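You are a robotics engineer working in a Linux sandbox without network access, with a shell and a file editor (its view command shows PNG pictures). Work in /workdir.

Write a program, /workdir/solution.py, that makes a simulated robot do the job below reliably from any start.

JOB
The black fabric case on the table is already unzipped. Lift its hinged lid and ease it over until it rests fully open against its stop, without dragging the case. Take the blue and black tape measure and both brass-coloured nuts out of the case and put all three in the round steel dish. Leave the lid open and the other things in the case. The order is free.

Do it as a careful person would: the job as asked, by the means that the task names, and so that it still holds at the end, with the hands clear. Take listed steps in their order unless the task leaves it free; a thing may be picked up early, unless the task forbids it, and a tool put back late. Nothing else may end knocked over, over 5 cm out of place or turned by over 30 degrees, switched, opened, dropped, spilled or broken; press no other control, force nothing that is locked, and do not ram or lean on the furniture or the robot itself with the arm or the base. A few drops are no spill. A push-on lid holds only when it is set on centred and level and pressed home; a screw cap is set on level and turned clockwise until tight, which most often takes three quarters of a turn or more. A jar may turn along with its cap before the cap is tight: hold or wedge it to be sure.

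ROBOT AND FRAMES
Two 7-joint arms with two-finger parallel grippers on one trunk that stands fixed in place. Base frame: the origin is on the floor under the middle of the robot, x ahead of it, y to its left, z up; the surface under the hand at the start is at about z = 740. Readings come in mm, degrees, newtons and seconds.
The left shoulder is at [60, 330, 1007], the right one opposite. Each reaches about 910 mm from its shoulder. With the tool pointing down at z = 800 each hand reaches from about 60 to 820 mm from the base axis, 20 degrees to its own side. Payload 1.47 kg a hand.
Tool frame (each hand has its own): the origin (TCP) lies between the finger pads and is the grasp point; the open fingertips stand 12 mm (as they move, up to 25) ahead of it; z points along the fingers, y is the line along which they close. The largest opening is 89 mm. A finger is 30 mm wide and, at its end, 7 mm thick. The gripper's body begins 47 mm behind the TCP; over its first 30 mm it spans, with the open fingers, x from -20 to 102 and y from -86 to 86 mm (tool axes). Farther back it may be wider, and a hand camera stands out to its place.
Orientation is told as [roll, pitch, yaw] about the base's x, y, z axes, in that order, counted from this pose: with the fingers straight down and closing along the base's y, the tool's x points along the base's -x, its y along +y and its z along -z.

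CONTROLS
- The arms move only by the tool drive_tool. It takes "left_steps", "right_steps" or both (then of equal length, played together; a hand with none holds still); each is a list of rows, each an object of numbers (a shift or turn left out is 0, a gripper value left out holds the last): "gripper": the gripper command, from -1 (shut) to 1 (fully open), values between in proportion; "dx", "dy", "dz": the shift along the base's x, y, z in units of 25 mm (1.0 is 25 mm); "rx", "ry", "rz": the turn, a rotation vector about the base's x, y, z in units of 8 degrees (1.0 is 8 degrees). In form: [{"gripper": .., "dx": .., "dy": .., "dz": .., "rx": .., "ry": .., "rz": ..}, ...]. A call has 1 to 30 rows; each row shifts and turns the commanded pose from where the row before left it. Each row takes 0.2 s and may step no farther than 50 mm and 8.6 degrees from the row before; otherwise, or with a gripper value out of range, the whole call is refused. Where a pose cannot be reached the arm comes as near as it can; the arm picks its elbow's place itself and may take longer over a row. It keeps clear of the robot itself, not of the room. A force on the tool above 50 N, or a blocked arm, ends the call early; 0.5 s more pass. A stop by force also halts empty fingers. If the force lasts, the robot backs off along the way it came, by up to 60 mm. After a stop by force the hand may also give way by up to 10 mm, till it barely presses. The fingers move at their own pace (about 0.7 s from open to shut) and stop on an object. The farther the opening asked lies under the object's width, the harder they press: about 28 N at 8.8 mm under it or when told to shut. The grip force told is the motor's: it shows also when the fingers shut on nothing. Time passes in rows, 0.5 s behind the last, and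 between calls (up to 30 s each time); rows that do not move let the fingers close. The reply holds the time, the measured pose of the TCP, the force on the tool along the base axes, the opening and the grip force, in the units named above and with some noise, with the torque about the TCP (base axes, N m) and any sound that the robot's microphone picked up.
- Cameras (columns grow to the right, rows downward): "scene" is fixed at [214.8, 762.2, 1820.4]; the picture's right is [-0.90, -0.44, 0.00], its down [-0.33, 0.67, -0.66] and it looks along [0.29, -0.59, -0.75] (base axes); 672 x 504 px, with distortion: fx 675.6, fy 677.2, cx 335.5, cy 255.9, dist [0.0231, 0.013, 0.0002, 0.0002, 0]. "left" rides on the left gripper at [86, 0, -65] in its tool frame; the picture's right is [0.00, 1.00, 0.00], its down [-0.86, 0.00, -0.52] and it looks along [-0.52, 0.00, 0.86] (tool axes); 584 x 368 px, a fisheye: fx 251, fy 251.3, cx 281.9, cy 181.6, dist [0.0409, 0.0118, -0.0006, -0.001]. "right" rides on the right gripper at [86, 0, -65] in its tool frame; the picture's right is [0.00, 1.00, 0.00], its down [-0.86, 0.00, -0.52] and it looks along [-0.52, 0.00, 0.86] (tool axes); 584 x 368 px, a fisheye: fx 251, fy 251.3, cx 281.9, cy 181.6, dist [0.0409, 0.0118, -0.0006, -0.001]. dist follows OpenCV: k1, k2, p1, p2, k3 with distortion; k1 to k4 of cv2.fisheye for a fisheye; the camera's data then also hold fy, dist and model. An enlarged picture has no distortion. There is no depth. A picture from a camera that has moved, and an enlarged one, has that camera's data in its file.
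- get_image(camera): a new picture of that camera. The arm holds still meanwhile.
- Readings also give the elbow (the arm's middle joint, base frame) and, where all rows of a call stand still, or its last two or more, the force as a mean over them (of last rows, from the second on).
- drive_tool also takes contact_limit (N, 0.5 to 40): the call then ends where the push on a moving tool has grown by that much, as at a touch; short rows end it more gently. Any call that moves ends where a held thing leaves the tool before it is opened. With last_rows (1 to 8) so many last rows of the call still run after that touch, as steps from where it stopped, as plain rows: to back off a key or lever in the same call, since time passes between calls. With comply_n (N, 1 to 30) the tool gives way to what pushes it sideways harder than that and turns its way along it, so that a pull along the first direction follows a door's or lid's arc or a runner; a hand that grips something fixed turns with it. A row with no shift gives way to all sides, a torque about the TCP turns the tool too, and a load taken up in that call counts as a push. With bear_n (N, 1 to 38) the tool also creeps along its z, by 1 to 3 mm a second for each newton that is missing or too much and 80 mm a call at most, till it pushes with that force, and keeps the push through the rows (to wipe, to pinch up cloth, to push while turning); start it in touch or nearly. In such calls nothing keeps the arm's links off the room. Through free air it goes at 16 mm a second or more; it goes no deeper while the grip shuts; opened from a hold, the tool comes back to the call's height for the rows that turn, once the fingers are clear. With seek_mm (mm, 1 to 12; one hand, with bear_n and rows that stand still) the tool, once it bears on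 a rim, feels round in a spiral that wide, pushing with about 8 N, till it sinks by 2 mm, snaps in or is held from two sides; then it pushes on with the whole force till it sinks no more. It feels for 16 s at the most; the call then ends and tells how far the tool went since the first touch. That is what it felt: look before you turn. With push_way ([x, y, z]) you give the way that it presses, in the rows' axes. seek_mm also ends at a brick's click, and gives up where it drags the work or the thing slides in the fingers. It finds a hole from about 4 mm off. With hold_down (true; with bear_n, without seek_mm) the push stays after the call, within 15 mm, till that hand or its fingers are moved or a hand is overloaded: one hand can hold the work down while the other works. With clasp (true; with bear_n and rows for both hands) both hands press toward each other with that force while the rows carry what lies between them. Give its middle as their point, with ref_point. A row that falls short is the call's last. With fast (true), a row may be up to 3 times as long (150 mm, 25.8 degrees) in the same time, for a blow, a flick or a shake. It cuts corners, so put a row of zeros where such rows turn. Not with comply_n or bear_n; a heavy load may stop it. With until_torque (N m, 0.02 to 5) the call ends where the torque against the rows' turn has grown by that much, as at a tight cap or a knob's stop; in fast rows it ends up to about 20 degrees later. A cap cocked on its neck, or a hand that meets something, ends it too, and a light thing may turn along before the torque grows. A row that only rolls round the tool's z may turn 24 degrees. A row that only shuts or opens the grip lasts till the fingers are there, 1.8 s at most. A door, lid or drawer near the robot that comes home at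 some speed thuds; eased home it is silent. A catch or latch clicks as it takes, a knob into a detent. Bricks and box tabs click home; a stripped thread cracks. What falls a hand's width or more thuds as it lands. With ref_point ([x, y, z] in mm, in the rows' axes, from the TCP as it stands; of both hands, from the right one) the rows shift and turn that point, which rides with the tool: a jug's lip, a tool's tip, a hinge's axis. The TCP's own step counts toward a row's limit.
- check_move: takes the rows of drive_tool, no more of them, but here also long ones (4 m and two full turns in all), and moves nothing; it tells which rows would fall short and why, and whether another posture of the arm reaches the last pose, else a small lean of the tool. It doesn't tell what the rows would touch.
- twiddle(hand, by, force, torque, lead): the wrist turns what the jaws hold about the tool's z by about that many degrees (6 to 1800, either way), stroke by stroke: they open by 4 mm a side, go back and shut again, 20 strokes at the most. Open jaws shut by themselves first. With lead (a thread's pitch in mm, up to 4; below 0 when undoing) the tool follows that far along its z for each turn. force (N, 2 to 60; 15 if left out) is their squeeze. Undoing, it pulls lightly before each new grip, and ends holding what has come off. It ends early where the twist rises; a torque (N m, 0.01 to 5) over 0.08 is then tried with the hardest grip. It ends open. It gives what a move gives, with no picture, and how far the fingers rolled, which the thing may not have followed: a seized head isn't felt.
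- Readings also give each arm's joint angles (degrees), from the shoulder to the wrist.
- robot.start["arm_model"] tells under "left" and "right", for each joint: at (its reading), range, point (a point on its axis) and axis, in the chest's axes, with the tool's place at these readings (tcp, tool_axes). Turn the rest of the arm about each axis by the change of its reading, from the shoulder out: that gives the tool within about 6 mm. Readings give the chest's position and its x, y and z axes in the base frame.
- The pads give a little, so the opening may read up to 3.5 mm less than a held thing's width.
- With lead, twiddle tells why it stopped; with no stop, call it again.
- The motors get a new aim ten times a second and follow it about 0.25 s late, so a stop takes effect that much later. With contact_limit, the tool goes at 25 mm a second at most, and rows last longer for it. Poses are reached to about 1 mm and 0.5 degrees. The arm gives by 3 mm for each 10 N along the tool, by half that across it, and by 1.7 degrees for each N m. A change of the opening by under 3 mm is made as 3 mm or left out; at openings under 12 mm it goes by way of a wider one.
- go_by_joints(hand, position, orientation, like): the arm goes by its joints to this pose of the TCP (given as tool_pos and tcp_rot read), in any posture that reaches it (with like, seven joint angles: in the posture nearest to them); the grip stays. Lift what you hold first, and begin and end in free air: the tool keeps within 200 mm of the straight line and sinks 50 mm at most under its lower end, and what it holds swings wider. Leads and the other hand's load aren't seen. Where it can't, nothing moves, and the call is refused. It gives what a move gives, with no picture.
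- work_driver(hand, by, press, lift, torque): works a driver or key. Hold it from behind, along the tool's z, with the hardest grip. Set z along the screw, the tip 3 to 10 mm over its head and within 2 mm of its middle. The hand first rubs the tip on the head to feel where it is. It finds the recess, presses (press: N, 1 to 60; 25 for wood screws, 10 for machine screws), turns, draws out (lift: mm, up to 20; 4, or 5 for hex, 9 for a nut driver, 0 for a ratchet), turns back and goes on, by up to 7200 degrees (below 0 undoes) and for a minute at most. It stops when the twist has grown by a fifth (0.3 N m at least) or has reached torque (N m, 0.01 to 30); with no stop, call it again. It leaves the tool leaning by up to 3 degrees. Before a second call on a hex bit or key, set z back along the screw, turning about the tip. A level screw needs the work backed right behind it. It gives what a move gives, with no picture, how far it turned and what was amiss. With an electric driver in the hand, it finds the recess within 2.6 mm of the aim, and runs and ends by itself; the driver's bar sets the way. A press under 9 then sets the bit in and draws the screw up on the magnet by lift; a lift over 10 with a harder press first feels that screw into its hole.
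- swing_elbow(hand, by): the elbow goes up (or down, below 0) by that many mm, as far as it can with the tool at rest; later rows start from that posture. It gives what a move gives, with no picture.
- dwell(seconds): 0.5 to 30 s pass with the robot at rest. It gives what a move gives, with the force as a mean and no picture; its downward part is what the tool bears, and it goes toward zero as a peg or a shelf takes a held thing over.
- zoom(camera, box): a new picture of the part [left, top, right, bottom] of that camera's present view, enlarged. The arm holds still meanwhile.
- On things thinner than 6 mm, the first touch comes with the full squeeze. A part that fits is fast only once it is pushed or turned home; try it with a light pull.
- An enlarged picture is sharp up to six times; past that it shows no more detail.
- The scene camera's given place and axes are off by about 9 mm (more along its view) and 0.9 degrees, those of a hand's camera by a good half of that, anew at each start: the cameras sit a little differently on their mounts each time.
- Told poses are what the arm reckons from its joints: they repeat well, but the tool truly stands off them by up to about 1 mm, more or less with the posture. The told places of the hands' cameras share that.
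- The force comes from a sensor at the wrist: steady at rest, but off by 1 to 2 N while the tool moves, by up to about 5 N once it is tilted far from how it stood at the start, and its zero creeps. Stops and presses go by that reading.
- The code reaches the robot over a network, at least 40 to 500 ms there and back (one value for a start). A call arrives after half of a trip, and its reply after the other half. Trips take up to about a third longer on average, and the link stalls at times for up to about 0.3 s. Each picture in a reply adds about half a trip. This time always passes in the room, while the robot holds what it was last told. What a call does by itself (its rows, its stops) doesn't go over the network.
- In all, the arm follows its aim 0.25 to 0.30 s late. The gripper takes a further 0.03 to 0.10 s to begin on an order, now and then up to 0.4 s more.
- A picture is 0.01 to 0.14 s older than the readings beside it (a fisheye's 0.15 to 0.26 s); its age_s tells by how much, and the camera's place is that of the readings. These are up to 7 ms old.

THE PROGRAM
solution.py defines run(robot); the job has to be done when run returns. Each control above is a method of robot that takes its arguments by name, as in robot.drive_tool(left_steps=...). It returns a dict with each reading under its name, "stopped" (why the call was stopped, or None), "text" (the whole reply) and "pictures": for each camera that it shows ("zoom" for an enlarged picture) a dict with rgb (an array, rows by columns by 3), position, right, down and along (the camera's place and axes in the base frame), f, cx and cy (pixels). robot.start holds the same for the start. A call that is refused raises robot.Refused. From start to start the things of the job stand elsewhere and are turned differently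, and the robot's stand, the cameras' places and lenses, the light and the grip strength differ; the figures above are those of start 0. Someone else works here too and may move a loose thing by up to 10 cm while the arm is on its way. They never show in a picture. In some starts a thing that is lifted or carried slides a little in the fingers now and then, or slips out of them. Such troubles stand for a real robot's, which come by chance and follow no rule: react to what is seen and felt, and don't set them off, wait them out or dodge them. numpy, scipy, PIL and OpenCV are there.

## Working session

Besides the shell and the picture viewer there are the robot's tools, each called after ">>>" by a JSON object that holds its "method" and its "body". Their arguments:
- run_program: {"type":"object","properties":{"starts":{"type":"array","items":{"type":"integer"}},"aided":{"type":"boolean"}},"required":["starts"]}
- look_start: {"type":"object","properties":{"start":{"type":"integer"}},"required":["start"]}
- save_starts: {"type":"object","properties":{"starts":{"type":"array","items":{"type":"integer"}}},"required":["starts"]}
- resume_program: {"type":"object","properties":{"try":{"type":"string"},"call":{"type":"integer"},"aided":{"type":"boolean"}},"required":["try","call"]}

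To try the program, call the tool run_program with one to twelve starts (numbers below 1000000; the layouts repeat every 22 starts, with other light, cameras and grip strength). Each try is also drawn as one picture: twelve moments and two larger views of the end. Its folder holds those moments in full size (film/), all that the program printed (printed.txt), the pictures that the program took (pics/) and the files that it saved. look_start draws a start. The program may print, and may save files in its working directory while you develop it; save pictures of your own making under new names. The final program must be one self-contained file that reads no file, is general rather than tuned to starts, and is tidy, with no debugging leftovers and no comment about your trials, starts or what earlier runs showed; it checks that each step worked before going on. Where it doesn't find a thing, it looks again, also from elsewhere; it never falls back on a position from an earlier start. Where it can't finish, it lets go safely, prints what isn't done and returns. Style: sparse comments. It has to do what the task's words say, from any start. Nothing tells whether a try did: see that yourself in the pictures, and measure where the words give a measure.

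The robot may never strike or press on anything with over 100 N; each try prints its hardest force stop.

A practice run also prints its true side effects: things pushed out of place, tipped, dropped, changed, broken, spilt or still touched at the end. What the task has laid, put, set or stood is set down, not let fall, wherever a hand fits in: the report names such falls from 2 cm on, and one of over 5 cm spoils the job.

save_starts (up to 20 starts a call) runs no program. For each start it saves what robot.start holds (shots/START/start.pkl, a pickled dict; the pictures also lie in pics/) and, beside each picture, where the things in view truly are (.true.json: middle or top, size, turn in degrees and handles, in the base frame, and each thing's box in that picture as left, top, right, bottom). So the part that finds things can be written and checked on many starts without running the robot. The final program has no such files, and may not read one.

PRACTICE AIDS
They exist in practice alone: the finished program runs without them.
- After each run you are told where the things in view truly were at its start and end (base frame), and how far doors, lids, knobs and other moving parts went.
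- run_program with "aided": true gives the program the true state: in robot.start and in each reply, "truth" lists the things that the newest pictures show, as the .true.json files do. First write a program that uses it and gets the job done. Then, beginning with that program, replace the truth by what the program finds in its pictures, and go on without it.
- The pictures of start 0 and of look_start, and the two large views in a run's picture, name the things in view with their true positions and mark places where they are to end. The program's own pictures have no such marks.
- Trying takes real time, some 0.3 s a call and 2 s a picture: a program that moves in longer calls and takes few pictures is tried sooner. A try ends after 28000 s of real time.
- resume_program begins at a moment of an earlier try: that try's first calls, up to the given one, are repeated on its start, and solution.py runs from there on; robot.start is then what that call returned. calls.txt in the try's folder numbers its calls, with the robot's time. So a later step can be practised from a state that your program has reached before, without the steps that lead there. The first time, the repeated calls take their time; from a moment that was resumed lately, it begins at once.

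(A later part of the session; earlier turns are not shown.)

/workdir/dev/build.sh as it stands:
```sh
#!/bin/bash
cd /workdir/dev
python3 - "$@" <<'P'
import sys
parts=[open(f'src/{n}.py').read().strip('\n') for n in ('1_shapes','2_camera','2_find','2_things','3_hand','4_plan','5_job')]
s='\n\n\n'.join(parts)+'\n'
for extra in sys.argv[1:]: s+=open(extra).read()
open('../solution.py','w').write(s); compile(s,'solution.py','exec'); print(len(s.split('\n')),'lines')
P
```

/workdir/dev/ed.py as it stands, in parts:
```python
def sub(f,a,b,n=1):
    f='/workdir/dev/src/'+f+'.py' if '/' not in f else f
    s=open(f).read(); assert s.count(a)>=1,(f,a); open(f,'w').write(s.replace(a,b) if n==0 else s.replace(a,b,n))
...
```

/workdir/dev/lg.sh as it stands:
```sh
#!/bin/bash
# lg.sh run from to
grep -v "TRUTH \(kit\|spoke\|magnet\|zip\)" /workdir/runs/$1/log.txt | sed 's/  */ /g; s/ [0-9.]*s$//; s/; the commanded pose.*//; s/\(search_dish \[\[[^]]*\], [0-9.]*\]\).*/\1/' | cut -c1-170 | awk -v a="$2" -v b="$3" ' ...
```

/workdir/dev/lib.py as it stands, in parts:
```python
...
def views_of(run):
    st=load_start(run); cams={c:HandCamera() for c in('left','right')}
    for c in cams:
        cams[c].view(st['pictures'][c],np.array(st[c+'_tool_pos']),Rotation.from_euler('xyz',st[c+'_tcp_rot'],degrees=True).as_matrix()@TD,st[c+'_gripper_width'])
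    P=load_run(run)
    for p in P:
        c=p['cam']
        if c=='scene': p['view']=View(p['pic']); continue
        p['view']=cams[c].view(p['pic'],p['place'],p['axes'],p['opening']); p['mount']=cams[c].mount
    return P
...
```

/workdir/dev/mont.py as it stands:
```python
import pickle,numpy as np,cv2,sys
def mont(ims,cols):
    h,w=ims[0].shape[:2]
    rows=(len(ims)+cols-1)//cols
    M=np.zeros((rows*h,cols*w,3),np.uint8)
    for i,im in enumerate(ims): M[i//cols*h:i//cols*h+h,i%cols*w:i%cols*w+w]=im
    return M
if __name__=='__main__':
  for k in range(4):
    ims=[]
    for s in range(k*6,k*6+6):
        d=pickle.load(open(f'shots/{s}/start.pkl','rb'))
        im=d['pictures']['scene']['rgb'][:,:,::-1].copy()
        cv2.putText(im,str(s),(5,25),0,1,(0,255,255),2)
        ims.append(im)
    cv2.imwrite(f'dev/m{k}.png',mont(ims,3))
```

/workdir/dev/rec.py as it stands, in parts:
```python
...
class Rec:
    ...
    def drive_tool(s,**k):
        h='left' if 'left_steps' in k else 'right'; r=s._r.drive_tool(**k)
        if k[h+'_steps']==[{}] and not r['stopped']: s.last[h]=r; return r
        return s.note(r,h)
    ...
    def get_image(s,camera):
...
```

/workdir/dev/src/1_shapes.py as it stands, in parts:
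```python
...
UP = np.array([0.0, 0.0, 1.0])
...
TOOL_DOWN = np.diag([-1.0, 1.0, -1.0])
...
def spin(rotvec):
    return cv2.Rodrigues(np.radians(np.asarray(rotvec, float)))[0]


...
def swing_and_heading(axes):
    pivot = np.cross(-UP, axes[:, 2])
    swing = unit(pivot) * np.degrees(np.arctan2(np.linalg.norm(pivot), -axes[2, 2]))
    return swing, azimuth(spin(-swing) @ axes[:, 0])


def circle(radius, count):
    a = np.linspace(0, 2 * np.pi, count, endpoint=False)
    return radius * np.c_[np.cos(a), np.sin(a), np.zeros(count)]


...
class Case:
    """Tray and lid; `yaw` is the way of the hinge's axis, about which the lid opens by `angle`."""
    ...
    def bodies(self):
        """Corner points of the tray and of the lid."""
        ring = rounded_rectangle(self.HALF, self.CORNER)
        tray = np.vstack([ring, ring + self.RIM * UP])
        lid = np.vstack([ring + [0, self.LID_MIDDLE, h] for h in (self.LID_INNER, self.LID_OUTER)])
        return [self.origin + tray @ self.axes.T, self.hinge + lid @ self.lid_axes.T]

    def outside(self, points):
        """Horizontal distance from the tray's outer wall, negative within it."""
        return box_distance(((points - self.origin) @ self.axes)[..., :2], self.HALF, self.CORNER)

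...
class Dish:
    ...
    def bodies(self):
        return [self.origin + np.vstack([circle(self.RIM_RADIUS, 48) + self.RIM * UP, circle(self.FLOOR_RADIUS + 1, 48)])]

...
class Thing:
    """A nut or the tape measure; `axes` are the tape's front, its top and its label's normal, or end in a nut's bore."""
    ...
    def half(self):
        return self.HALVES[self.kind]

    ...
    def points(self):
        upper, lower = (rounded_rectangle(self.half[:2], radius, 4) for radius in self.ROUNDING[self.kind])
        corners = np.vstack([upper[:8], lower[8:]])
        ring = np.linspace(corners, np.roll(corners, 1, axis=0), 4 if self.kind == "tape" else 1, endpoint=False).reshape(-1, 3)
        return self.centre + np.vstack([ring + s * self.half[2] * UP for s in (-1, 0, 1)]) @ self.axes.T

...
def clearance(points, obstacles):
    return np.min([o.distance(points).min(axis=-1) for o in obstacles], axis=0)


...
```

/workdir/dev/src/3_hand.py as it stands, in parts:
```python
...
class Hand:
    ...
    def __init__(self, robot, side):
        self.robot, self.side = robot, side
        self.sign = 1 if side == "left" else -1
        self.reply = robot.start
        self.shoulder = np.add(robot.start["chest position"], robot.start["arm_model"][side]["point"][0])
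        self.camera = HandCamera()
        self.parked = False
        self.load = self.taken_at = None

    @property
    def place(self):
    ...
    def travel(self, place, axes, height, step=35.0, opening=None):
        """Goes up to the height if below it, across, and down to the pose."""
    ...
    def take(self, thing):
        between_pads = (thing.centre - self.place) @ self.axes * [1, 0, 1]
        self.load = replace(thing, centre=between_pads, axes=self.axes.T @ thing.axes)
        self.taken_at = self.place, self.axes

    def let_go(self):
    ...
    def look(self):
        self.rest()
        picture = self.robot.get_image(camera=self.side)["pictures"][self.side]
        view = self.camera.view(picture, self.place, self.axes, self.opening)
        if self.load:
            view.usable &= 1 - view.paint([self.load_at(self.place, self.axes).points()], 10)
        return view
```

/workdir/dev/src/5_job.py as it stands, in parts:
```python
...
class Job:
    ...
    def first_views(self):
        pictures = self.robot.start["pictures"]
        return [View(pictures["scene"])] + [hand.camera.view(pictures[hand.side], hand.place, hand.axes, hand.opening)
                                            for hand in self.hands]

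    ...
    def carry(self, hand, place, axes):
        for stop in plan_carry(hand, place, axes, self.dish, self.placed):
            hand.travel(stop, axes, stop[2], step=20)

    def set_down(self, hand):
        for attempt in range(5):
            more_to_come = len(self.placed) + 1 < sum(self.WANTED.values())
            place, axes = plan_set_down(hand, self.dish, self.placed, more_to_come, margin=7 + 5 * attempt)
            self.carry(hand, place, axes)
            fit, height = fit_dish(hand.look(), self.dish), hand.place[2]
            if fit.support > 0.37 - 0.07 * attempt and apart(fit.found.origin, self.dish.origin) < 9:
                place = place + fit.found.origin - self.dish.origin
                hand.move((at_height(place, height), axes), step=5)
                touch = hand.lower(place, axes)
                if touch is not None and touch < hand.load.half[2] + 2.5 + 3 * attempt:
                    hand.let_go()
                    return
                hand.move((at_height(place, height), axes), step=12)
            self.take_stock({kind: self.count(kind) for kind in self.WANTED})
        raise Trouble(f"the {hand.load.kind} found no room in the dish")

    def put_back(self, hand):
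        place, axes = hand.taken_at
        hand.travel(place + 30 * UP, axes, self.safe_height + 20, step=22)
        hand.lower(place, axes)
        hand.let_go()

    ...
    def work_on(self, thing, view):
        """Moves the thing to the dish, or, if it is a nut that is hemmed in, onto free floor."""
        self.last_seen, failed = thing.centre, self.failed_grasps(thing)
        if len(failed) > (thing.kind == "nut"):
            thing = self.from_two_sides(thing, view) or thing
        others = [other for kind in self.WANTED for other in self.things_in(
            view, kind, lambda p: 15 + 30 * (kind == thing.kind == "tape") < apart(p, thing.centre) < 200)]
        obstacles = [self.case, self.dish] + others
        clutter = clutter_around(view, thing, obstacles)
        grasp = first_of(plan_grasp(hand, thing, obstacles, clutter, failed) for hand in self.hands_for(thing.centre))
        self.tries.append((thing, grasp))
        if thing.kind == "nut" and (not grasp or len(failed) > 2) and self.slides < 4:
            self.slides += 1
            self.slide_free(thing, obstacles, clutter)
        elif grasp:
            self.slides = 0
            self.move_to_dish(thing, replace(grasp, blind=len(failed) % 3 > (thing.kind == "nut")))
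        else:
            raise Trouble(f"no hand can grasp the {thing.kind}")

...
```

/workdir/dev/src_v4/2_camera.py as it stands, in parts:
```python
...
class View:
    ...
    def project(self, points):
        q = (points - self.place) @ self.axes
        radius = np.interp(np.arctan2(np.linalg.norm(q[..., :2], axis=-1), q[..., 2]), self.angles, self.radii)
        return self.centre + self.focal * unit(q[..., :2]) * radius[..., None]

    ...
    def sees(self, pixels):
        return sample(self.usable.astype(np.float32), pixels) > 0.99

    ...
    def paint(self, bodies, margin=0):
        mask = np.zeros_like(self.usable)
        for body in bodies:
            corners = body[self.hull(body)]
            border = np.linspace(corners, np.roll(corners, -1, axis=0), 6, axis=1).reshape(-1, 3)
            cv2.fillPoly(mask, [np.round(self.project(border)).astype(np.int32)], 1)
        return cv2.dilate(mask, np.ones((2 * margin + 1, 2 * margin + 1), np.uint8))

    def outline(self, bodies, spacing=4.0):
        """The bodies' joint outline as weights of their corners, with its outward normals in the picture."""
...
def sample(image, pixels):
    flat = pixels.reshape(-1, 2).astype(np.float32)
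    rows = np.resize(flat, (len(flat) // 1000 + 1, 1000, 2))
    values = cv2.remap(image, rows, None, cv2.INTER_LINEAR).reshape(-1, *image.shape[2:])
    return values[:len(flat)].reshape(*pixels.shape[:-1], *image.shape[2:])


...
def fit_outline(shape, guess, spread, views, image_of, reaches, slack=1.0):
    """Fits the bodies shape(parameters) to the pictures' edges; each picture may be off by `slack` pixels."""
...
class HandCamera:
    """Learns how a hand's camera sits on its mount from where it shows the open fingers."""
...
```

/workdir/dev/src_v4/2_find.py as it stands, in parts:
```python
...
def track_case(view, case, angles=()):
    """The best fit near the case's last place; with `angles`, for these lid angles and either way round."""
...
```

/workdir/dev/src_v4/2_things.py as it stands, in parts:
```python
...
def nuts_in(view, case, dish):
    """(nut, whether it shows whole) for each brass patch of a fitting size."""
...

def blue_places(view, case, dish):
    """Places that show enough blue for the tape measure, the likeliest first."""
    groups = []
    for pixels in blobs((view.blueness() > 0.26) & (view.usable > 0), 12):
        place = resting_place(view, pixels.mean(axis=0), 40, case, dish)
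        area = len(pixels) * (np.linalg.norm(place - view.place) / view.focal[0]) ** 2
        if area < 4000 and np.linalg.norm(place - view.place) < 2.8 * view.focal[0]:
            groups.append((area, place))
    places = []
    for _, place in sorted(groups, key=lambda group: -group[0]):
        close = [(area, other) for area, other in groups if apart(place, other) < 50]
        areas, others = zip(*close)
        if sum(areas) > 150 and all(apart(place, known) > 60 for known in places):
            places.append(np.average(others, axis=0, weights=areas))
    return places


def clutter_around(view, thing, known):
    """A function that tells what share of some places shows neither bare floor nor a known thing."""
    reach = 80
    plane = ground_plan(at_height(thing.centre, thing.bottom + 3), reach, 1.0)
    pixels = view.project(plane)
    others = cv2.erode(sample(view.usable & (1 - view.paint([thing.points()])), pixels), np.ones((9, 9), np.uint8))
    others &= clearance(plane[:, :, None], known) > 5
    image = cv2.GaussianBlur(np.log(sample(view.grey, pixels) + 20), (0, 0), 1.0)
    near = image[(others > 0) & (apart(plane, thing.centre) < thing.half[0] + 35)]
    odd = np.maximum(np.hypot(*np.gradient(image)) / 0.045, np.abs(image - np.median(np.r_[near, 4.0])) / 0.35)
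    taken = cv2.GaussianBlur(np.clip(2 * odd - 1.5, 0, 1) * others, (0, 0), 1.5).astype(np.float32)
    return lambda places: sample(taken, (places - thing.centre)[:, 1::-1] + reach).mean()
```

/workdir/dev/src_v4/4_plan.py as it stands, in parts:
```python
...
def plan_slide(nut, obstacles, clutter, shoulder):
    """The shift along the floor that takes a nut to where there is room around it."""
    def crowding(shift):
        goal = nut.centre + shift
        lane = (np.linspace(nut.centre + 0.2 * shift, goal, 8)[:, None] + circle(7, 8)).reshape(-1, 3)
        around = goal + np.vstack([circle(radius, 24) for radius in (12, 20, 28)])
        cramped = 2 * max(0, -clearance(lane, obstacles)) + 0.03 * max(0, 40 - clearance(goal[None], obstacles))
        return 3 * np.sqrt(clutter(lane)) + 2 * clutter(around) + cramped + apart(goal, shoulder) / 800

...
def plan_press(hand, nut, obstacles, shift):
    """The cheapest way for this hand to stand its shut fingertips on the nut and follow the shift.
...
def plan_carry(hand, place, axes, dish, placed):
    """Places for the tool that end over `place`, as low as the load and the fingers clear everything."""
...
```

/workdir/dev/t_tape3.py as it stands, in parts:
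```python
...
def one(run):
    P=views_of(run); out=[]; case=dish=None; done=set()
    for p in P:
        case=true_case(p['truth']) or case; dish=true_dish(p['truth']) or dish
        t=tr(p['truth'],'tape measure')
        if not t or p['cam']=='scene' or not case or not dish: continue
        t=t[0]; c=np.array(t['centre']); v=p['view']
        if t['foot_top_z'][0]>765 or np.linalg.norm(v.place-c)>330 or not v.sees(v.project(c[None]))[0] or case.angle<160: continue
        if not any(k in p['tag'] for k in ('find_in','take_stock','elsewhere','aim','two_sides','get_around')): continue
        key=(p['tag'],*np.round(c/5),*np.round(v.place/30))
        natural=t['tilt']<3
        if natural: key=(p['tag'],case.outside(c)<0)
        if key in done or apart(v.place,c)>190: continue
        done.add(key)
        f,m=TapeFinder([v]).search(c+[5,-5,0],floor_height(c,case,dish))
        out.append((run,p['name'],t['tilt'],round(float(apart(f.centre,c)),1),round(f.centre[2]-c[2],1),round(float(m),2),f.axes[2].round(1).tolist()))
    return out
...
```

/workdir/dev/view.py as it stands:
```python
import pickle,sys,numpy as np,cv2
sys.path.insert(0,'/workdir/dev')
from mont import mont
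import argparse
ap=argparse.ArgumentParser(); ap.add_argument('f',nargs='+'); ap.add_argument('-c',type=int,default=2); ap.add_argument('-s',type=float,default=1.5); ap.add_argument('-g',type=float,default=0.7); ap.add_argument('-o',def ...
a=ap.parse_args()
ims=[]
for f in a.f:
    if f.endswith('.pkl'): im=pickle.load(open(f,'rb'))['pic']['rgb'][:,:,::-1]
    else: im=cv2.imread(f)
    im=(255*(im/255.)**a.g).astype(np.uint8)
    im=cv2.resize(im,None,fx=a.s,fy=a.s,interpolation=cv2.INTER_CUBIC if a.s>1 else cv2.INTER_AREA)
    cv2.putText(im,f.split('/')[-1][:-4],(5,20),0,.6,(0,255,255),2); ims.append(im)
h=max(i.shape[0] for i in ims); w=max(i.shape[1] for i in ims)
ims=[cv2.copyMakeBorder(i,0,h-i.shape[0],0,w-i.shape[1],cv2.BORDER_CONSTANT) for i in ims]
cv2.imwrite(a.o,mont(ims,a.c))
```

```bash
cd /workdir/dev; ./lg.sh 023_start93 10 15 | grep -v "nuts_in\|track_case" | cut -c1-150; python3 view.py ../runs/023_start93/p10*.pkl ../runs/023_start93/p15*.pkl ../runs/023_start93/p29*.pkl ../runs/023_start93/p16*.pkl -c 2 -s 1.0
```

```text
 PIC 10 left pick_up-get_around
 tape [tape[735.8, 138.5, 777.1] n-79 z[0.02, 1.0, -0.0], 0.92]
[pick_up-lift] t111.2 left [735.5, 139.7, 788.4] [-0.1, 3.9, -169.6] F[-1.1, -0.1, 0.3] w31.9 q[61.2, 60.8, 15.8]
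[pick_up-lift] t112.6 left [735.7, 139.7, 803.0] [-0.1, 3.9, -169.6] F[-0.4, 0.0, -3.1] w31.9 q[60.8, 62.3, 16.0]
 plan_set_down [[433.5, 56.2, 798.9], ..]
 plan_carry [[558.9, 90.8, 855.4], [520.0, 80.1, 846.9], [433.5, 56.2, 846.9]]
SAY FAULT tape -0.11
[set_down] t115.6 left [736.2, 139.4, 856.3] [0.0, 4.0, -169.7] F[-0.5, -0.2, -0.1] w0.0 q[57.8, 68.2, 16.9] stopped in row 3 (left hand): the held th
SAY the tape slipped out of the fingers
[next_thing-look_at] t120.5 left [735.9, 139.4, 880.0] [-0.1, 3.9, -169.7] F[-0.2, -0.2, 0.1] w0.0 q[55.4, 71.4, 17.4]
[next_thing-look_at] t122.3 left [662.1, 155.5, 918.9] [0.1, 20.0, 164.1] F[-0.9, -0.6, -0.6] w88.4 q[105.9, 35.2, -11.3]
 PIC 11 left next_thing-look_at
 tape [tape[736.9, 139.1, 777.2] n-80 z[-0.02, 1.0, -0.0], 0.82]
[from_two_sides] t126.3 left [654.7, 63.7, 892.8] [-20.5, 18.6, 157.2] F[-0.3, -0.6, 0.0] w88.4 q[96.7, 39.0, 13.6]
 PIC 12 left from_two_sides
 tape [tape[737.8, 138.9, 777.0] n-79 z[0.0, 1.0, 0.01], 0.87]
 plan_grasp Grasp([737.0, 138.8, 788.9] swing[0.0, -4.0, 0.0] head11 o62 c9.9 r0.0)
[pick_up-approach] t132.6 left [736.9, 138.5, 864.3] [0.2, 4.0, -169.3] F[-0.2, -0.1, -0.1] w61.5 q[56.8, 69.1, 17.8]
 PIC 13 left approach-aim
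[pick_up-approach] t135.4 left [737.3, 138.8, 839.3] [0.2, 4.0, -168.8] F[-0.2, -0.2, -0.1] w61.5 q[58.6, 66.0, 17.9]
 PIC 14 left approach-aim
[pick_up-get_around] t140.1 left [736.8, 139.2, 787.3] [0.1, 3.9, -169.3] F[-0.2, -0.2, -0.1] w61.5 q[60.9, 60.3, 16.9]
[pick_up-lift] t141.9 left [737.2, 138.7, 788.5] [0.3, 3.9, -169.3] F[1.0, 1.2, 1.1] w31.9 q[60.8, 60.5, 17.0]
[pick_up-lift] t144.0 left [737.1, 139.1, 804.6] [0.4, 4.0, -169.3] F[2.2, -0.5, 2.3] w31.9 q[60.8, 61.7, 17.1]
 plan_set_down [[433.2, 56.5, 798.8], ..]
 plan_carry [[558.7, 90.6, 855.3], [519.7, 80.0, 846.8], [433.2, 56.5, 846.8]]
[set_down-carry] t147.7 left [736.8, 138.3, 854.2] [0.4, 3.9, -169.2] F[-0.3, -0.4, -3.1] w31.9 q[57.9, 67.5, 18.0]
[set_down-carry] t150.6 left [559.0, 90.5, 854.4] [0.2, 3.9, 147.0] F[-0.2, -0.3, -2.9] w31.9 q[110.3, 45.9, -15.8]
[set_down-carry] t152.2 left [521.3, 80.1, 849.9] [0.2, 4.3, 147.0] F[0.7, 0.0, 2.4] w31.9 q[118.1, 42.0, -11.9]
[set_down-carry] t153.9 left [431.4, 57.1, 843.7] [0.6, 3.3, 146.9] F[0.0, -0.2, -2.9] w31.9 q[131.9, 38.1, -0.2]
 PIC 15 left set_down
 TRUTH tape measure [436.0, 55.0, 807.0] -33.0 14 [766.0, 848.0]
 TRUTH parts dish [444.0, 81.0, 761.0] 169.0 0 [740.0, 782.0]
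 fit_dish Fit([444.2, 80.9] s1.00)
[set_down] t156.3 left [429.0, 59.4, 844.5] [0.2, 3.9, 146.9] F[-0.1, -0.3, -2.9] w31.9 q[133.2, 37.1, 0.8]
[set_down] t158.2 left [429.7, 59.1, 831.4] [0.2, 3.9, 146.9] F[-0.2, -0.2, -2.9] w31.9 q[133.5, 35.0, 0.0] stopped in row 6 (left hand): TOUCH
 lower 32.63
[set_down] t159.4 left [429.9, 59.2, 844.3] [0.2, 3.9, 147.0] F[-0.5, -0.2, -3.1] w31.9 q[133.0, 37.1, 0.7]
[set_down-take_stock] t160.7 left [430.0, 59.2, 880.3] [0.2, 4.1, 147.0] F[-0.3, -0.3, -3.0] w31.9 q[131.2, 42.9, 2.5]
[set_down-take_stock] t162.1 left [398.0, 110.1, 919.8] [0.0, 20.0, 147.3] F[-0.2, -0.2, -3.0] w31.9 q[153.4, 28.4, 10.0]
```

View /workdir/dev/v.png

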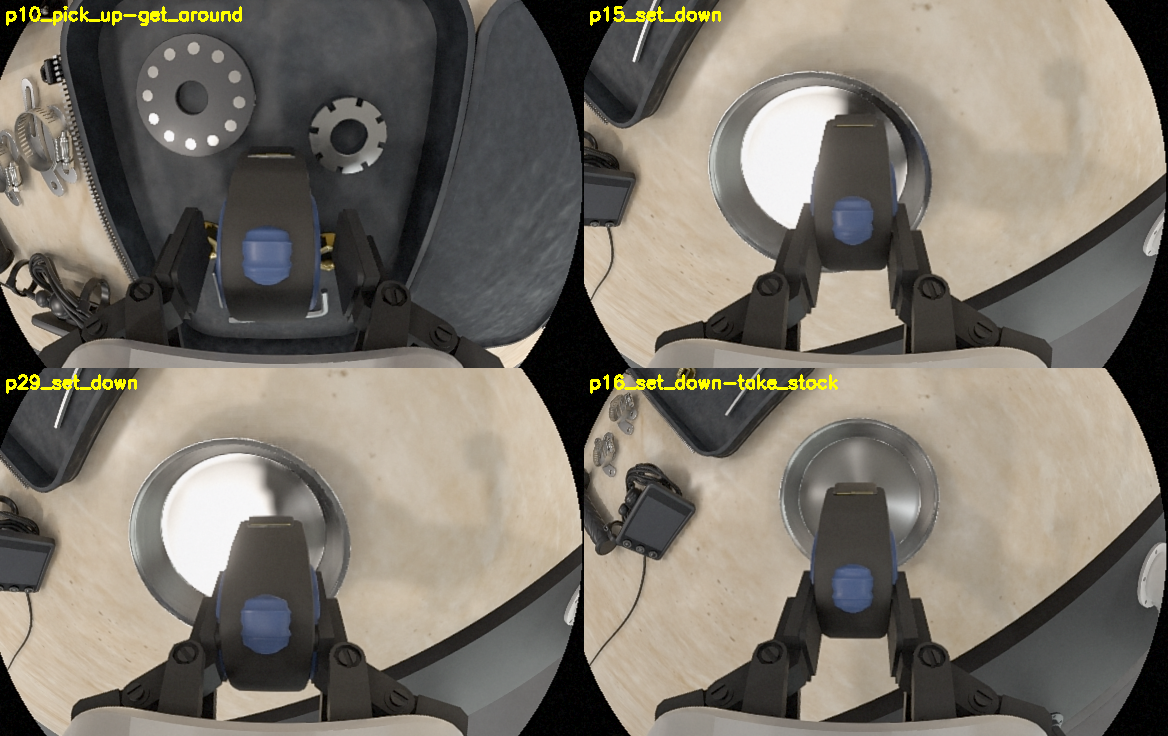

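```bash
cd /workdir/dev; cat lib.py | head -40; python3 - <<'P'
from ed import *
f='src/2_things.py'
sub(f,'''def blue_places(view, case, dish):''','''def fit_seat(view, load, place, axes):
    """The held thing in tool axes, as it has slid and turned between the pads."""
    def seated(p):
        return replace(load, centre=load.centre + [p[0], 0, p[1]], axes=spin([0, p[2], 0]) @ load.axes)

    fits = [fit_outline(lambda p: [place + seated(p).points() @ axes.T], (0, slide, 0), (4, 8, 8), [view],
                        lambda v: v.grey, (14, 9, 6, 4, 3), slack=2.0) for slide in (0, 12, 24)]
    fit = max(fits, key=lambda fit: fit.evidence)
    return replace(fit, found=seated(fit.found))


def blue_places(view, case, dish):''')
P
./build.sh; cat > t_seat.py <<'P'
import sys,glob,pickle,numpy as np,cv2,os,time
sys.path.insert(0,'/workdir'); from solution import *
from mont import mont
def load(f): return pickle.load(open(f,'rb'))
def pose(d):
    s,c=d['state'],d['cam']
    return np.array(s[c+'_tool_pos']),Rotation.from_euler('xyz',s[c+'_tcp_rot'],degrees=True).as_matrix()@TOOL_DOWN,s[c+'_gripper_width']
ims=[];errs=[]
for run in sorted(sum((glob.glob(f'../runs/{r}_start*') for r in sys.argv[1:]),[])):
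    cams={'left':HandCamera(),'right':HandCamera()}; seat=None
    for f in sorted(glob.glob(run+'/p[0-9][0-9]_*.pkl'))[:34]:
        d=load(f)
        if d['cam']=='scene': continue
        place,axes,w=pose(d); tape=[t for t in d['truth'] if t['name']=='tape measure']
        if not 30<w<34 and not 'approach' in f and len(cams[d['cam']].poses)>=6: continue
        view=cams[d['cam']].view(d['pic'],place,axes,w)
        if not tape: continue
        t=tape[0]
        if 'approach' in f and t['tilt']<5 and w>45:
            seat=Thing('tape',np.array([0,0,12.]),axes.T@spin(t['yaw']*UP)@spin([90,0,0]))
        if 30<w<34 and seat is not None:
            t0=time.time(); fit=fit_seat(view,seat,place,axes); g=replace(fit.found,centre=place+axes@fit.found.centre,axes=axes@fit.found.axes)
            n=replace(seat,centre=place+axes@seat.centre,axes=axes@seat.axes)
            e=g.bottom-t['foot_top_z'][0]; errs.append(e)
            line=f"{os.path.basename(run)} {os.path.basename(f)[:3]} s{fit.support:.2f} sag true {n.bottom-t['foot_top_z'][0]:.0f} fit {n.bottom-g.bottom:.0f} dxy {(g.centre-t['centre'])[:2].round()} {time.time()-t0:.1f}s"
            if abs(e)>3.5 or fit.support<.55 or n.bottom-t['foot_top_z'][0]>8:
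                print(line)
                im=d['pic']['rgb'][:,:,::-1].copy(); wts,_=view.outline([g.points()]); px=view.project(wts@g.points())
                for p,s in zip(px,view.sees(px)): cv2.circle(im,tuple(map(int,p)),1,(0,255,0) if s else (0,0,255),-1)
                cv2.putText(im,line[4:36],(150,40),0,.45,(0,255,255),1); ims.append(im[20:350,140:430])
print(len(errs),np.round(np.percentile(errs,[0,10,50,90,100]),1))
if ims: cv2.imwrite('v.png',mont(ims[:10],5))
P
python3 t_seat.py 016 019 022 023 | tail -32
```

```text
import glob
from data import *
from mont import mont
for f in sorted(glob.glob('/workdir/dev/src/[12]*.py')): exec(compile(open(f).read(),f,'exec'))
def tr(truth,name): return [t for t in truth if t['name']==name]
def true_case(truth):
    l=tr(truth,'case lid')
    if not l: return None
    l=l[0]; yaw=azimuth(l['axis']); c=np.array(l['pivot'])+93*level(yaw+90)
    return Case(c[0],c[1],yaw,l['now'])
def true_dish(truth):
    d=tr(truth,'parts dish')
    return Dish(*d[0]['centre'][:2]) if d else None
def bgr(view,g=.7): return (255*(np.clip(view.rgb[:,:,::-1],0,255)/255.)**g).astype(np.uint8)
def draw(view,bodies,s=2,col=(0,255,0),im=None):
    if im is None: im=cv2.resize(bgr(view),None,fx=s,fy=s,interpolation=cv2.INTER_CUBIC)
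    w,n=view.outline(bodies); px=(view.project(w@np.vstack(bodies))+.5)*s-.5
    for p,q in zip(px,n):
        cv2.circle(im,tuple(np.round(p).astype(int).tolist()),1,col,-1)
    return im
def views_of(run):
    st=load_start(run); cams={c:HandCamera() for c in('left','right')}
    for c in cams:
        cams[c].view(st['pictures'][c],np.array(st[c+'_tool_pos']),Rotation.from_euler('xyz',st[c+'_tcp_rot'],degrees=True).as_matrix()@TD,st[c+'_gripper_width'])
    P=load_run(run)
    for p in P:
        c=p['cam']
        if c=='scene': p['view']=View(p['pic']); continue
        p['view']=cams[c].view(p['pic'],p['place'],p['axes'],p['opening']); p['mount']=cams[c].mount
    return P
def start_views(st):
    cams={c:HandCamera() for c in('left','right')}
    V={c:cams[c].view(st['pictures'][c],np.array(st[c+'_tool_pos']),Rotation.from_euler('xyz',st[c+'_tcp_rot'],degrees=True).as_matrix()@TD,st[c+'_gripper_width']) for c in cams}
    V['scene']=View(st['pictures']['scene']); return V,cams
def shot(n):
    st=pickle.load(open(f'/workdir/shots/{n}/start.pkl','rb')); T=[]
    for f in sorted(glob.glob(f'/workdir/shots/{n}/pics/*.true.json')):
        j=json.load(open(f)); T+=j if isinstance(j,list) else j['things']
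    return st,T
def gt_views(run):
1655 lines
022_start77 p11 s0.79 sag true 1 fit 8 dxy [-3.  1.] 0.1s
022_start78 p23 s0.47 sag true 5 fit 19 dxy [-2.  2.] 0.1s
022_start79 p11 s0.68 sag true 2 fit 7 dxy [-1.  1.] 0.1s
022_start80 p11 s0.53 sag true 0 fit 5 dxy [-3.  2.] 0.1s
022_start81 p11 s0.61 sag true 5 fit 9 dxy [-3.  2.] 0.1s
022_start82 p15 s0.70 sag true 5 fit 9 dxy [-3.  2.] 0.1s
022_start83 p15 s0.86 sag true 11 fit 14 dxy [-2.  2.] 0.1s
022_start84 p11 s0.60 sag true 10 fit 15 dxy [0. 3.] 0.1s
022_start85 p15 s0.69 sag true 5 fit 10 dxy [0. 1.] 0.1s
022_start86 p11 s0.67 sag true 2 fit 6 dxy [-1.  2.] 0.1s
023_start88 p26 s0.63 sag true -1 fit 7 dxy [-0.  2.] 0.1s
023_start90 p11 s0.48 sag true 24 fit 25 dxy [ 6. -4.] 0.1s
023_start90 p12 s0.49 sag true 25 fit 20 dxy [ 5. -5.] 0.1s
023_start90 p13 s0.51 sag true 23 fit 28 dxy [ 4. -3.] 0.1s
023_start90 p14 s0.38 sag true 25 fit 20 dxy [ 6. -5.] 0.1s
023_start90 p15 s0.56 sag true 22 fit 29 dxy [ 5. -2.] 0.1s
023_start91 p29 s0.64 sag true 6 fit 1 dxy [-1.  0.] 0.1s
023_start92 p11 s0.73 sag true 19 fit 25 dxy [1. 2.] 0.1s
023_start92 p12 s0.73 sag true 20 fit 21 dxy [1. 2.] 0.1s
023_start92 p13 s0.80 sag true 19 fit 26 dxy [-0.  2.] 0.1s
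023_start93 p15 s0.56 sag true 32 fit 30 dxy [-1. -0.] 0.1s
023_start93 p16 s0.78 sag true 30 fit 28 dxy [-1. -0.] 0.1s
023_start93 p17 s0.53 sag true 32 fit 32 dxy [-1. -0.] 0.1s
023_start93 p18 s0.76 sag true 29 fit 28 dxy [-0. -0.] 0.1s
023_start93 p19 s0.57 sag true 32 fit 32 dxy [-0.  0.] 0.1s
023_start93 p20 s0.77 sag true 30 fit 27 dxy [-1.  0.] 0.1s
023_start93 p21 s0.54 sag true 32 fit 32 dxy [-0.  1.] 0.1s
023_start93 p22 s0.77 sag true 28 fit 28 dxy [-0.  0.] 0.1s
023_start93 p23 s0.51 sag true 31 fit 23 dxy [-1.  1.] 0.1s
023_start93 p24 s0.84 sag true 29 fit 26 dxy [0. 0.] 0.1s
023_start93 p29 s0.68 sag true -0 fit 5 dxy [-3.  1.] 0.1s
54 [-13.6  -7.7  -5.2   2.5   8.2]
```

View /workdir/dev/v.png

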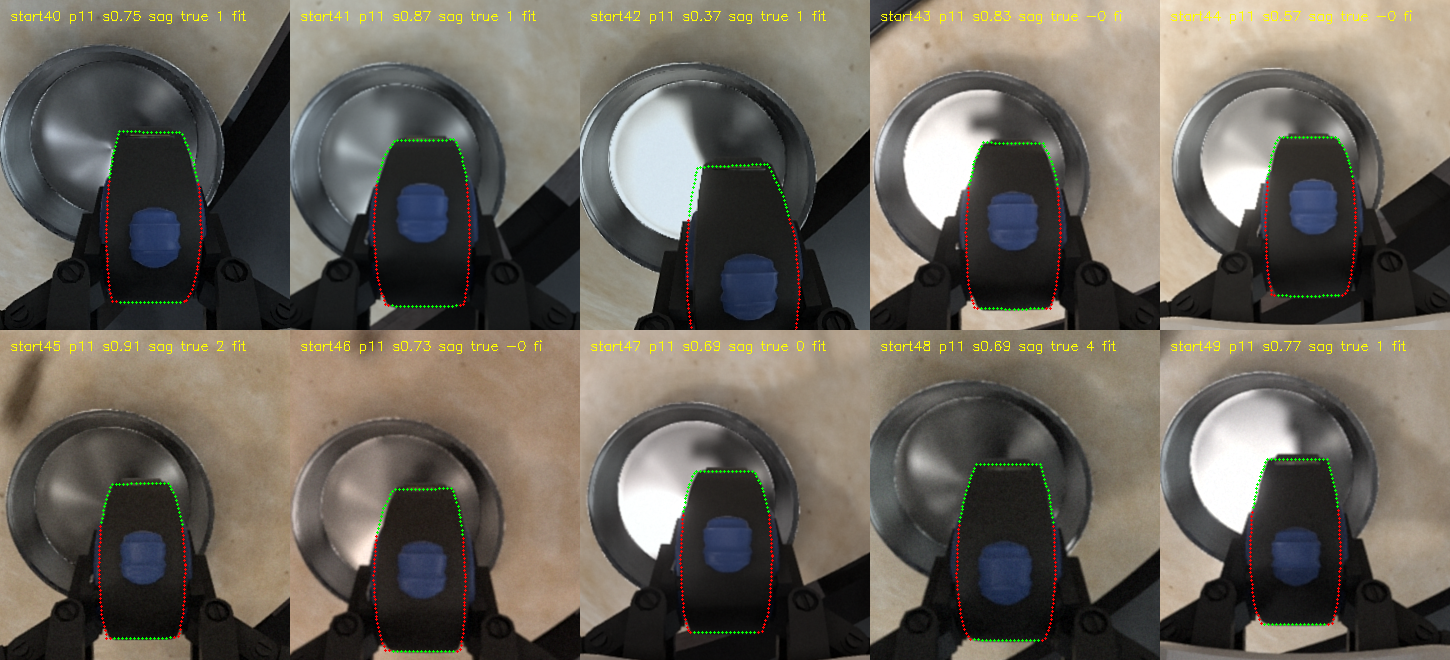

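```bash
cd /workdir/dev; cat > t_seat2.py <<'P'
import sys,glob,pickle,numpy as np,cv2,os,time
sys.path.insert(0,'/workdir'); from solution import *
def load(f): return pickle.load(open(f,'rb'))
def pose(d):
    s,c=d['state'],d['cam']
    return np.array(s[c+'_tool_pos']),Rotation.from_euler('xyz',s[c+'_tcp_rot'],degrees=True).as_matrix()@TOOL_DOWN,s[c+'_gripper_width']
if not os.path.exists('seat.pkl'):
  C=[]
  for run in sorted(sum((glob.glob(f'../runs/{r}_start*') for r in ('016','019','022','023')),[])):
    cams={'left':HandCamera(),'right':HandCamera()}; seat=None
    for f in sorted(glob.glob(run+'/p[0-9][0-9]_*.pkl'))[:34]:
        d=load(f)
        if d['cam']=='scene': continue
        place,axes,w=pose(d); tape=[t for t in d['truth'] if t['name']=='tape measure']
        view=cams[d['cam']].view(d['pic'],place,axes,w)
        if not tape: continue
        t=tape[0]
        if 'approach' in f and w>45: seat=Thing('tape',np.array([0,0,12.]),axes.T@spin(t['yaw']*UP)@spin([90,0,0])) if t['tilt']<5 else None
        if 30<w<34 and seat is not None: C.append((os.path.basename(run)+os.path.basename(f)[:3],view,seat,place,axes,t))
  pickle.dump(C,open('seat.pkl','wb'))
C=load('seat.pkl')
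def variant(spread,thin,slack):
    E=[]
    for name,view,seat,place,axes,t in C:
        def seated(p): return replace(seat,centre=seat.centre+[p[0],0,p[1]],axes=spin([0,p[2],0])@seat.axes)
        fits=[fit_outline(lambda p:[place+(seated(p).points()*[1,thin,1])@axes.T],(0,s,0),spread,[view],lambda v:v.grey,(14,9,6,4,3),slack=slack) for s in (0,12,24)]
        fit=max(fits,key=lambda f:f.evidence); g=seated(fit.found)
        b=lambda s:(place+s.points()@axes.T)[:,2].min()
        E.append((b(seat)-t['foot_top_z'][0],b(seat)-b(g),fit.support))
    E=np.array(E); small=E[:,0]<14; e=E[:,1]-E[:,0]
    print(spread,thin,slack,'small',np.percentile(e[small],[0,10,50,90,100]).round(),'big',np.percentile(e[~small],[0,10,50,90,100]).round(),'sup',np.percentile(E[:,2],[0,10,50]).round(2))
for spread in ((4,8,8),(3,8,3),(2,8,1),(1,8,4)):
    for thin,slack in ((1,2),(.95,2),(.95,.7)): variant(spread,thin,slack)
P
python3 t_seat2.py
```

```text
(4, 8, 8) 1 2 small [-0.  4.  6.  8. 14.] big [-8. -5. -0.  6.  7.] sup [0.37 0.49 0.69]
(4, 8, 8) 0.95 2 small [-3.  3.  4.  9. 18.] big [-6. -5. -1.  4.  6.] sup [0.42 0.53 0.75]
(4, 8, 8) 0.95 0.7 small [-2.  3.  4.  7. 19.] big [-6. -5. -1.  4.  6.] sup [0.33 0.48 0.69]
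(3, 8, 3) 1 2 small [ 2.  3.  5. 10. 14.] big [-9. -5. -2.  3.  5.] sup [0.25 0.42 0.64]
(3, 8, 3) 0.95 2 small [-3.  2.  4.  5. 11.] big [-9. -7. -3.  2.  3.] sup [0.28 0.45 0.72]
(3, 8, 3) 0.95 0.7 small [-5.  2.  4.  5. 13.] big [-8. -7. -4.  1.  3.] sup [0.26 0.38 0.65]
(2, 8, 1) 1 2 small [-6.  2.  4. 13. 16.] big [-28. -13.  -2.   2.   3.] sup [0.19 0.31 0.6 ]
(2, 8, 1) 0.95 2 small [-6.  2.  3.  5. 11.] big [-27. -12.  -4.   0.   2.] sup [0.22 0.33 0.63]
(2, 8, 1) 0.95 0.7 small [-7.  2.  3.  4. 11.] big [-29. -13.  -3.  -0.   2.] sup [0.2  0.31 0.6 ]
(1, 8, 4) 1 2 small [-8.  1.  3.  5. 17.] big [-30. -18.  -2.  -0.   2.] sup [0.22 0.26 0.52]
(1, 8, 4) 0.95 2 small [-7.  1.  3.  5. 11.] big [-28. -13.  -3.  -0.   2.] sup [0.21 0.31 0.64]
(1, 8, 4) 0.95 0.7 small [-7.  1.  3.  4.  5.] big [-13. -12.  -3.   0.   2.] sup [0.21 0.27 0.58]
```

```bash
cd /workdir/dev; python3 - <<'P'
from ed import *
f='src/2_things.py'
s=open(f).read()
a=s.index('def fit_seat'); b=s.index('def blue_places')
s=s[:a]+'''def sag_of(view, load, place, axes):
    """How far a held thing has slid down between the pads, judged by its outline; a little goes unnoticed."""
    def body(p):
        seated = replace(load, centre=load.centre + [p[0], 0, p[1]], axes=spin([0, p[2], 0]) @ load.axes)
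        return place + seated.points() @ axes.T

    fits = [fit_outline(lambda p: [body(p)], (0, slide, 0), (4, 8, 5), [view], lambda v: v.grey, (14, 9, 6, 4, 3), slack=2.0)
            for slide in (0, 12, 24)]
    best = max(fits, key=lambda fit: fit.evidence)
    return np.clip(body(np.zeros(3))[:, 2].min() - body(best.found)[:, 2].min() - 5, 0, 35)


'''+s[b:]
open(f,'w').write(s)
sub(f,'''def clutter_around(view, thing, known):''','''def clutter_around(view, thing, case, known):''')
sub(f,'''    others = cv2.erode(sample(view.usable & (1 - view.paint([thing.points()])), pixels), np.ones((9, 9), np.uint8))
''','''    covers = [thing.points()] + (case.bodies() if case.outside(thing.centre) > 0 else [])
    others = cv2.erode(sample(view.usable & (1 - view.paint(covers)), pixels), np.ones((9, 9), np.uint8))
''')
f='src/3_hand.py'
sub(f,'''        self.load = self.taken_at = None
''','''        self.load = self.taken_at = None
        self.sag = 0.0
''')
sub(f,'''        self.taken_at = self.place, self.axes
''','''        self.taken_at, self.sag = (self.place, self.axes), 0.0
''')
sub(f,'''        if self.load:
            view.usable''','''        if self.load:
            if self.load.kind == "tape":
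                self.sag = sag_of(view, self.load, self.place, self.axes)
            view.usable''')
f='src/4_plan.py'
sub(f,'''        cramped = 2 * max(0, -clearance(lane, obstacles)) + 0.03 * max(0, 40 - clearance(goal[None], obstacles))
''','''        column = np.linspace(goal, goal + 45 * UP, 6)
        cramped = 2 * max(0, -clearance(lane, obstacles)) + 0.03 * max(0, 40 - clearance(column, obstacles))
''')
f='src/5_job.py'
sub(f,'clutter_around(view, thing, obstacles)','clutter_around(view, thing, self.case, obstacles)')
sub(f,'''        for stop in plan_carry(hand, place, axes, self.dish, self.placed):
            hand.travel(stop, axes, stop[2], step=20)
''','''        """Brings the load over the place, and crosses the rim higher if the tape measure has sagged on the way."""
        for number, stop in enumerate(plan_carry(hand, place, axes, self.dish, self.placed)):
            if number == 1 and hand.load.kind == "tape":
                hand.look()
            hand.travel(stop + hand.sag * UP, axes, stop[2] + hand.sag, step=20)
''')
sub(f,'touch < hand.load.half[2] + 2.5 + 3 * attempt','touch < hand.load.half[2] + hand.sag + 2.5 + 3 * attempt')
sub(f,'hand.travel(place + 30 * UP, axes, self.safe_height + 20, step=22)','hand.travel(place + 45 * UP, axes, self.safe_height + 20, step=22)')
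P
./build.sh; cat > t_notch.py <<'P'
import sys,glob,pickle,numpy as np,time
sys.path.insert(0,'/workdir'); from solution import *
run='../runs/023_start90'
class R: start=pickle.load(open(run+'/start.pkl','rb'))
job=Job(R); job.first_views()
for f in sorted(glob.glob(run+'/p[0-9][0-9]_*.pkl'))[:33]:
    d=pickle.load(open(f,'rb'))
    if d['cam']=='scene': continue
    h=job.hands[d['cam']=='right']; h.reply=d['state']; view=h.camera.view(d['pic'],h.place,h.axes,h.opening)
case=Case(768,138,12,170); case=replace(track_case(view,case).found,angle=170); dish=Dish(520,-45); print(case)
nut=nuts_in(view,case,dish)[0][0]; print(nut.centre,(nut.centre-case.origin)@case.axes, (np.array([664,19,745])-case.origin)@case.axes)
obs=[case,dish]; cl=clutter_around(view,nut,case,obs); sh=plan_slide(nut,obs,cl,job.hands[0].shoulder); print(sh)
for h in job.hands:
    t=time.time(); p=plan_press(h,nut,obs,sh); print(p and (p.place,swing_and_heading(p.axes),p.cost),time.time()-t)
P
python3 t_notch.py
```

```text
1664 lines
Case(x=np.float64(765.804173245018), y=np.float64(139.1000077795091), yaw=np.float64(12.429953069579653), angle=170)
[660.19163065  20.57994944 745.5       ] [-128.64792704  -93.0092697     5.5       ] [-125.26890391  -95.37192077    5.        ]
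[-33.80740392  -9.05866658   0.        ]
(array([656.57868846,  23.0055658 , 780.65310333]), (array([-34.74966491,  11.15619957,   0.        ]), np.float64(-117.26127997883425)), np.float64(34.18974081375662)) 18.94278120994568
(array([654.52153645,  13.65395932, 779.91679369]), (array([ 48.06068268, -11.75460678,   0.        ]), np.float64(90.29273090027027)), np.float64(41.35061915435133)) 18.75118088722229
```

```bash
cd /workdir/dev; grep -n "get_image" ../runs/023_start90/calls.txt | sed -n '29,31p'; cat > resume.py <<'P'

_run3=run
def run(robot):
    class W:
        def __getattr__(s,n): return getattr(robot,n)
    w=W(); st=dict(pickle.load(open('/workdir/runs/%s/start.pkl'%RUN,'rb')))
    joints={k:st[k] for k in st if 'joint angles' in k}
    r=robot.drive_tool(left_steps=[{}]); st.update({k:v for k,v in r.items() if k!='pictures'}); st.update(joints)
    st['pictures']={c:robot.get_image(camera=c)['pictures'][c] for c in('scene','left','right')}
    w.start=st
    _run3(w)
P
python3 - <<'P'
import pickle
st=pickle.load(open('/workdir/runs/023_start90/start.pkl','rb'))
import numpy as np
keep={k:st[k] for k in ('arm_model','chest position','left_joint angles','right_joint angles')}
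s=open('/workdir/dev/resume.py').read().replace("dict(pickle.load(open('/workdir/runs/%s/start.pkl'%RUN,'rb')))",repr(keep))
open('/workdir/dev/resume90.py','w').write(s)
P
./build.sh rec.py resume90.py
```

```text
146:146 254.8 s get_image
149:149 259.1 s get_image
150:150 259.7 s get_image
1731 lines
```

>>> {"method": "resume_program", "body": {"try": "023_start90", "call": 149, "aided": true}}

```text
start 90: the program ran to its end; ended at 730 s after 291 calls; force stops 0; side effects: dish was pushed out of place; picture: runs/024_start90/film.png
truly, at the start (base frame, mm): case lid middle [776.0, 98.0, 845.0], turned to 49.6 degrees (shut 0.0, open 170.0); tape measure middle [785.0, 139.0, 776.0], turned 10.0 degrees; parts dish middle [463.0, -33.0, 761.0], turned -92.0 degrees; axle nut middle [755.0, 176.0, 748.0], turned -90.0 degrees; axle nut middle [761.0, 100.0, 748.0], turned -70.0 degrees
truly, at the end (base frame, mm): case lid middle [790.0, -47.0, 774.0], turned to 170.0 degrees (shut 0.0, open 170.0); tape measure middle [505.0, -51.0, 787.0], turned -24.0 degrees; parts dish middle [519.0, -45.0, 761.0], turned 40.0 degrees; axle nut middle [539.0, -14.0, 759.0], turned 169.0 degrees; axle nut middle [661.0, 13.0, 745.0], turned -73.0 degrees; plus key middle [616.0, 346.0, 785.0], slid to -0.0 (shut 0.0, open 2.0); power key middle [603.0, 344.0, 771.0], slid to -0.0 (shut 0.0, open 2.0); minus key middle [590.0, 342.0, 757.0], slid to -0.0 (shut 0.0, open 2.0); display lead middle [623.0, 439.0, 752.0]; handlebar display middle [633.0, 319.0, 767.0], turned -90.0 degrees
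truly, parts that move: case lid turns from 0 (shut) to 170 (open) degrees: 49.6 at the start, 49.6 to 170 on the way, 170 at the end; right clamp band turns from 0 (shut) to 15 (open) degrees: 0 at the start, 0 to 0 on the way, 0 at the end; cut-off lever turns from 0 (shut) to 26 (open) degrees: -0 at the start, -0 to -0 on the way, -0 at the end; left clamp band turns from 0 (shut) to 15 (open) degrees: -0 at the start, -0 to -0 on the way, -0 at the end; right clamp screw turns from 0 (shut) to 360 (open) degrees: -0 at the start, -0 to -0 on the way, -0 at the end; zip slider slides from 0 (shut) to 197 (open) mm: 197 at the start, 197 to 197 on the way, 197 at the end; plus key slides from 0 (shut) to 2 (open) mm: -0 at the start, -0 to -0 on the way, -0 at the end; power key slides from 0 (shut) to 2 (open) mm: -0 at the start, -0 to -0 on the way, -0 at the end
Not done: 1 x nut not in the dish
```

```bash
cd /workdir/dev; grep "TRUTH \(axle\|zip\)\|SAY\|^.*slide_free\] \|plan_slide\|plan_press\|plan_grasp\|lower\|PIC.*aim" ../runs/024_start90/log.txt | sed 's/  */ /g; s/ q\[.*\] / /' | cut -c1-135 | head -40; ls ../runs/024_start90/p*aim* | head -4
```

```text
 TRUTH axle nut [539.0, -14.0, 759.0] 169.0 0 [754.0, 765.0]
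 TRUTH axle nut [664.0, 19.0, 745.0] -87.0 0 [740.0, 751.0]
 TRUTH zip case [768.0, 138.0, 754.0] -78.0 0 [740.0, 768.0]
 plan_grasp None 7.0s
 plan_grasp None 6.9s
 plan_slide [-33.8, -9.1, 0.0] 0.0s
 plan_press Grasp([656.8, 22.4, 780.3] swing[-24.0, 6.0, 0.0] head-117 o44.0 c28.9 r0.0) 23.5s
 PIC 25 left approach-aim
 PIC 26 left approach-aim
[slide_free] t427.4 left [657.0, 22.2, 805.1] [-6.3, 24.1, 61.5] F[-0.6, 0.5, -0.2] w0.0 q[76.7, 52.7, -93.6]
[slide_free] t429.4 left [656.7, 22.4, 783.8] [-6.3, 24.1, 61.5] F[-1.1, 0.5, 0.7] w0.0 q[76.9, 50.7, -94.2]
[slide_free] t430.9 left [656.8, 22.5, 783.8] [-6.2, 24.1, 61.5] F[-0.7, 0.7, 0.5] w0.0 stopped in row 3 (left hand): TOUCH
 lower 3.47 0.0s
[slide_free] t434.2 left [623.1, 12.7, 779.2] [-6.3, 24.1, 61.5] F[-0.4, 0.5, -0.2] w0.0 q[87.2, 44.8, -92.4]
[slide_free] t435.8 left [623.1, 12.7, 819.2] [-6.3, 24.1, 61.5] F[-0.3, 0.5, -0.4] w0.0 q[86.9, 48.6, -91.6]
 TRUTH axle nut [661.0, 13.0, 745.0] -73.0 0 [740.0, 751.0]
 TRUTH zip case [754.0, 131.0, 754.0] -79.0 0 [740.0, 768.0]
SAY Not done: 1 x nut not in the dish
../runs/024_start90/p25_approach-aim.pkl
../runs/024_start90/p26_approach-aim.pkl
```

```bash
cd /workdir/dev; for f in ../runs/0{15,17,18,20,21,22,23}_start*/log.txt; do awk -v f=$(basename $(dirname $f)) '/plan_press Grasp/{p=1; c=$(NF-2)} /plan_set|plan_grasp/{p=0} /^     lower/{ if(p) printf "%s %s %s; ", f, c, $2; p=0}' $f; done; echo
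```

```text
015_start18 c6.6 -0.33; 015_start18 c4.0 8.67; 015_start18 c3.0 7.95; 015_start18 c2.0 8.75; 015_start18 c2.0 -0.15; 015_start18 c0.0 -0.06; 015_start18 c0.0 -0.16; 015_start18 c3.0 -0.35; 015_start19 c22.5 7.79; 015_start19 c16.8 7.96; 015_start19 c6.0 8.54; 015_start19 c19.0 8.14; 015_start19 c0.0 8.64; 015_start19 c2.0 0.25; 015_start19 c1.0 0.38; 015_start19 c0.0 0.54; 015_start19 c2.8 0.55; 015_start3 c7.0 7.78; 015_start3 c7.0 7.38; 015_start3 c6.0 7.94; 015_start3 c1.0 -0.62; 015_start3 c9.2 -1.24; 015_start3 c6.0 3.74; 015_start3 c6.0 -1.06; 015_start3 c9.0 -0.41; 015_start3 c5.0 -0.36; 015_start5 c5.0 -0.73; 015_start5 c1.0 -0.42; 015_start5 c2.0 7.25; 015_start5 c0.0 7.64; 017_start18 c1.0 0.08; 017_start18 c5.0 -0.25; 017_start18 c4.8 -0.32; 017_start18 c4.0 -0.22; 017_start19 c7.5 -0.05; 017_start19 c7.2 0.05; 017_start3 c5.0 3.34; 017_start3 c5.0 -1.06; 018_start53 c17.1 -2.13; 018_start54 c5.9 -0.25; 018_start54 c3.9 8.74; 018_start54 c3.4 6.44; 018_start55 c7.8 -0.35; 018_start55 c3.5 -0.42; 018_start55 c0.1 -0.26; 018_start56 c26.2 -0.73; 018_start56 c11.5 -1.05; 018_start56 c5.7 -0.05; 018_start57 c32.6 5.75; 020_start64 c0.0 0.04; 020_start67 c9.0 7.85; 020_start67 c3.5 -0.25; 021_start67 c5.0 -0.05; 021_start67 c28.1 20.25; 021_start69 c0.0 2.64; 021_start73 c0.0 8.04; 022_start78 c5.0 -0.16; 022_start80 c32.6 5.55; 023_start93 c9.8 7.54; 
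```

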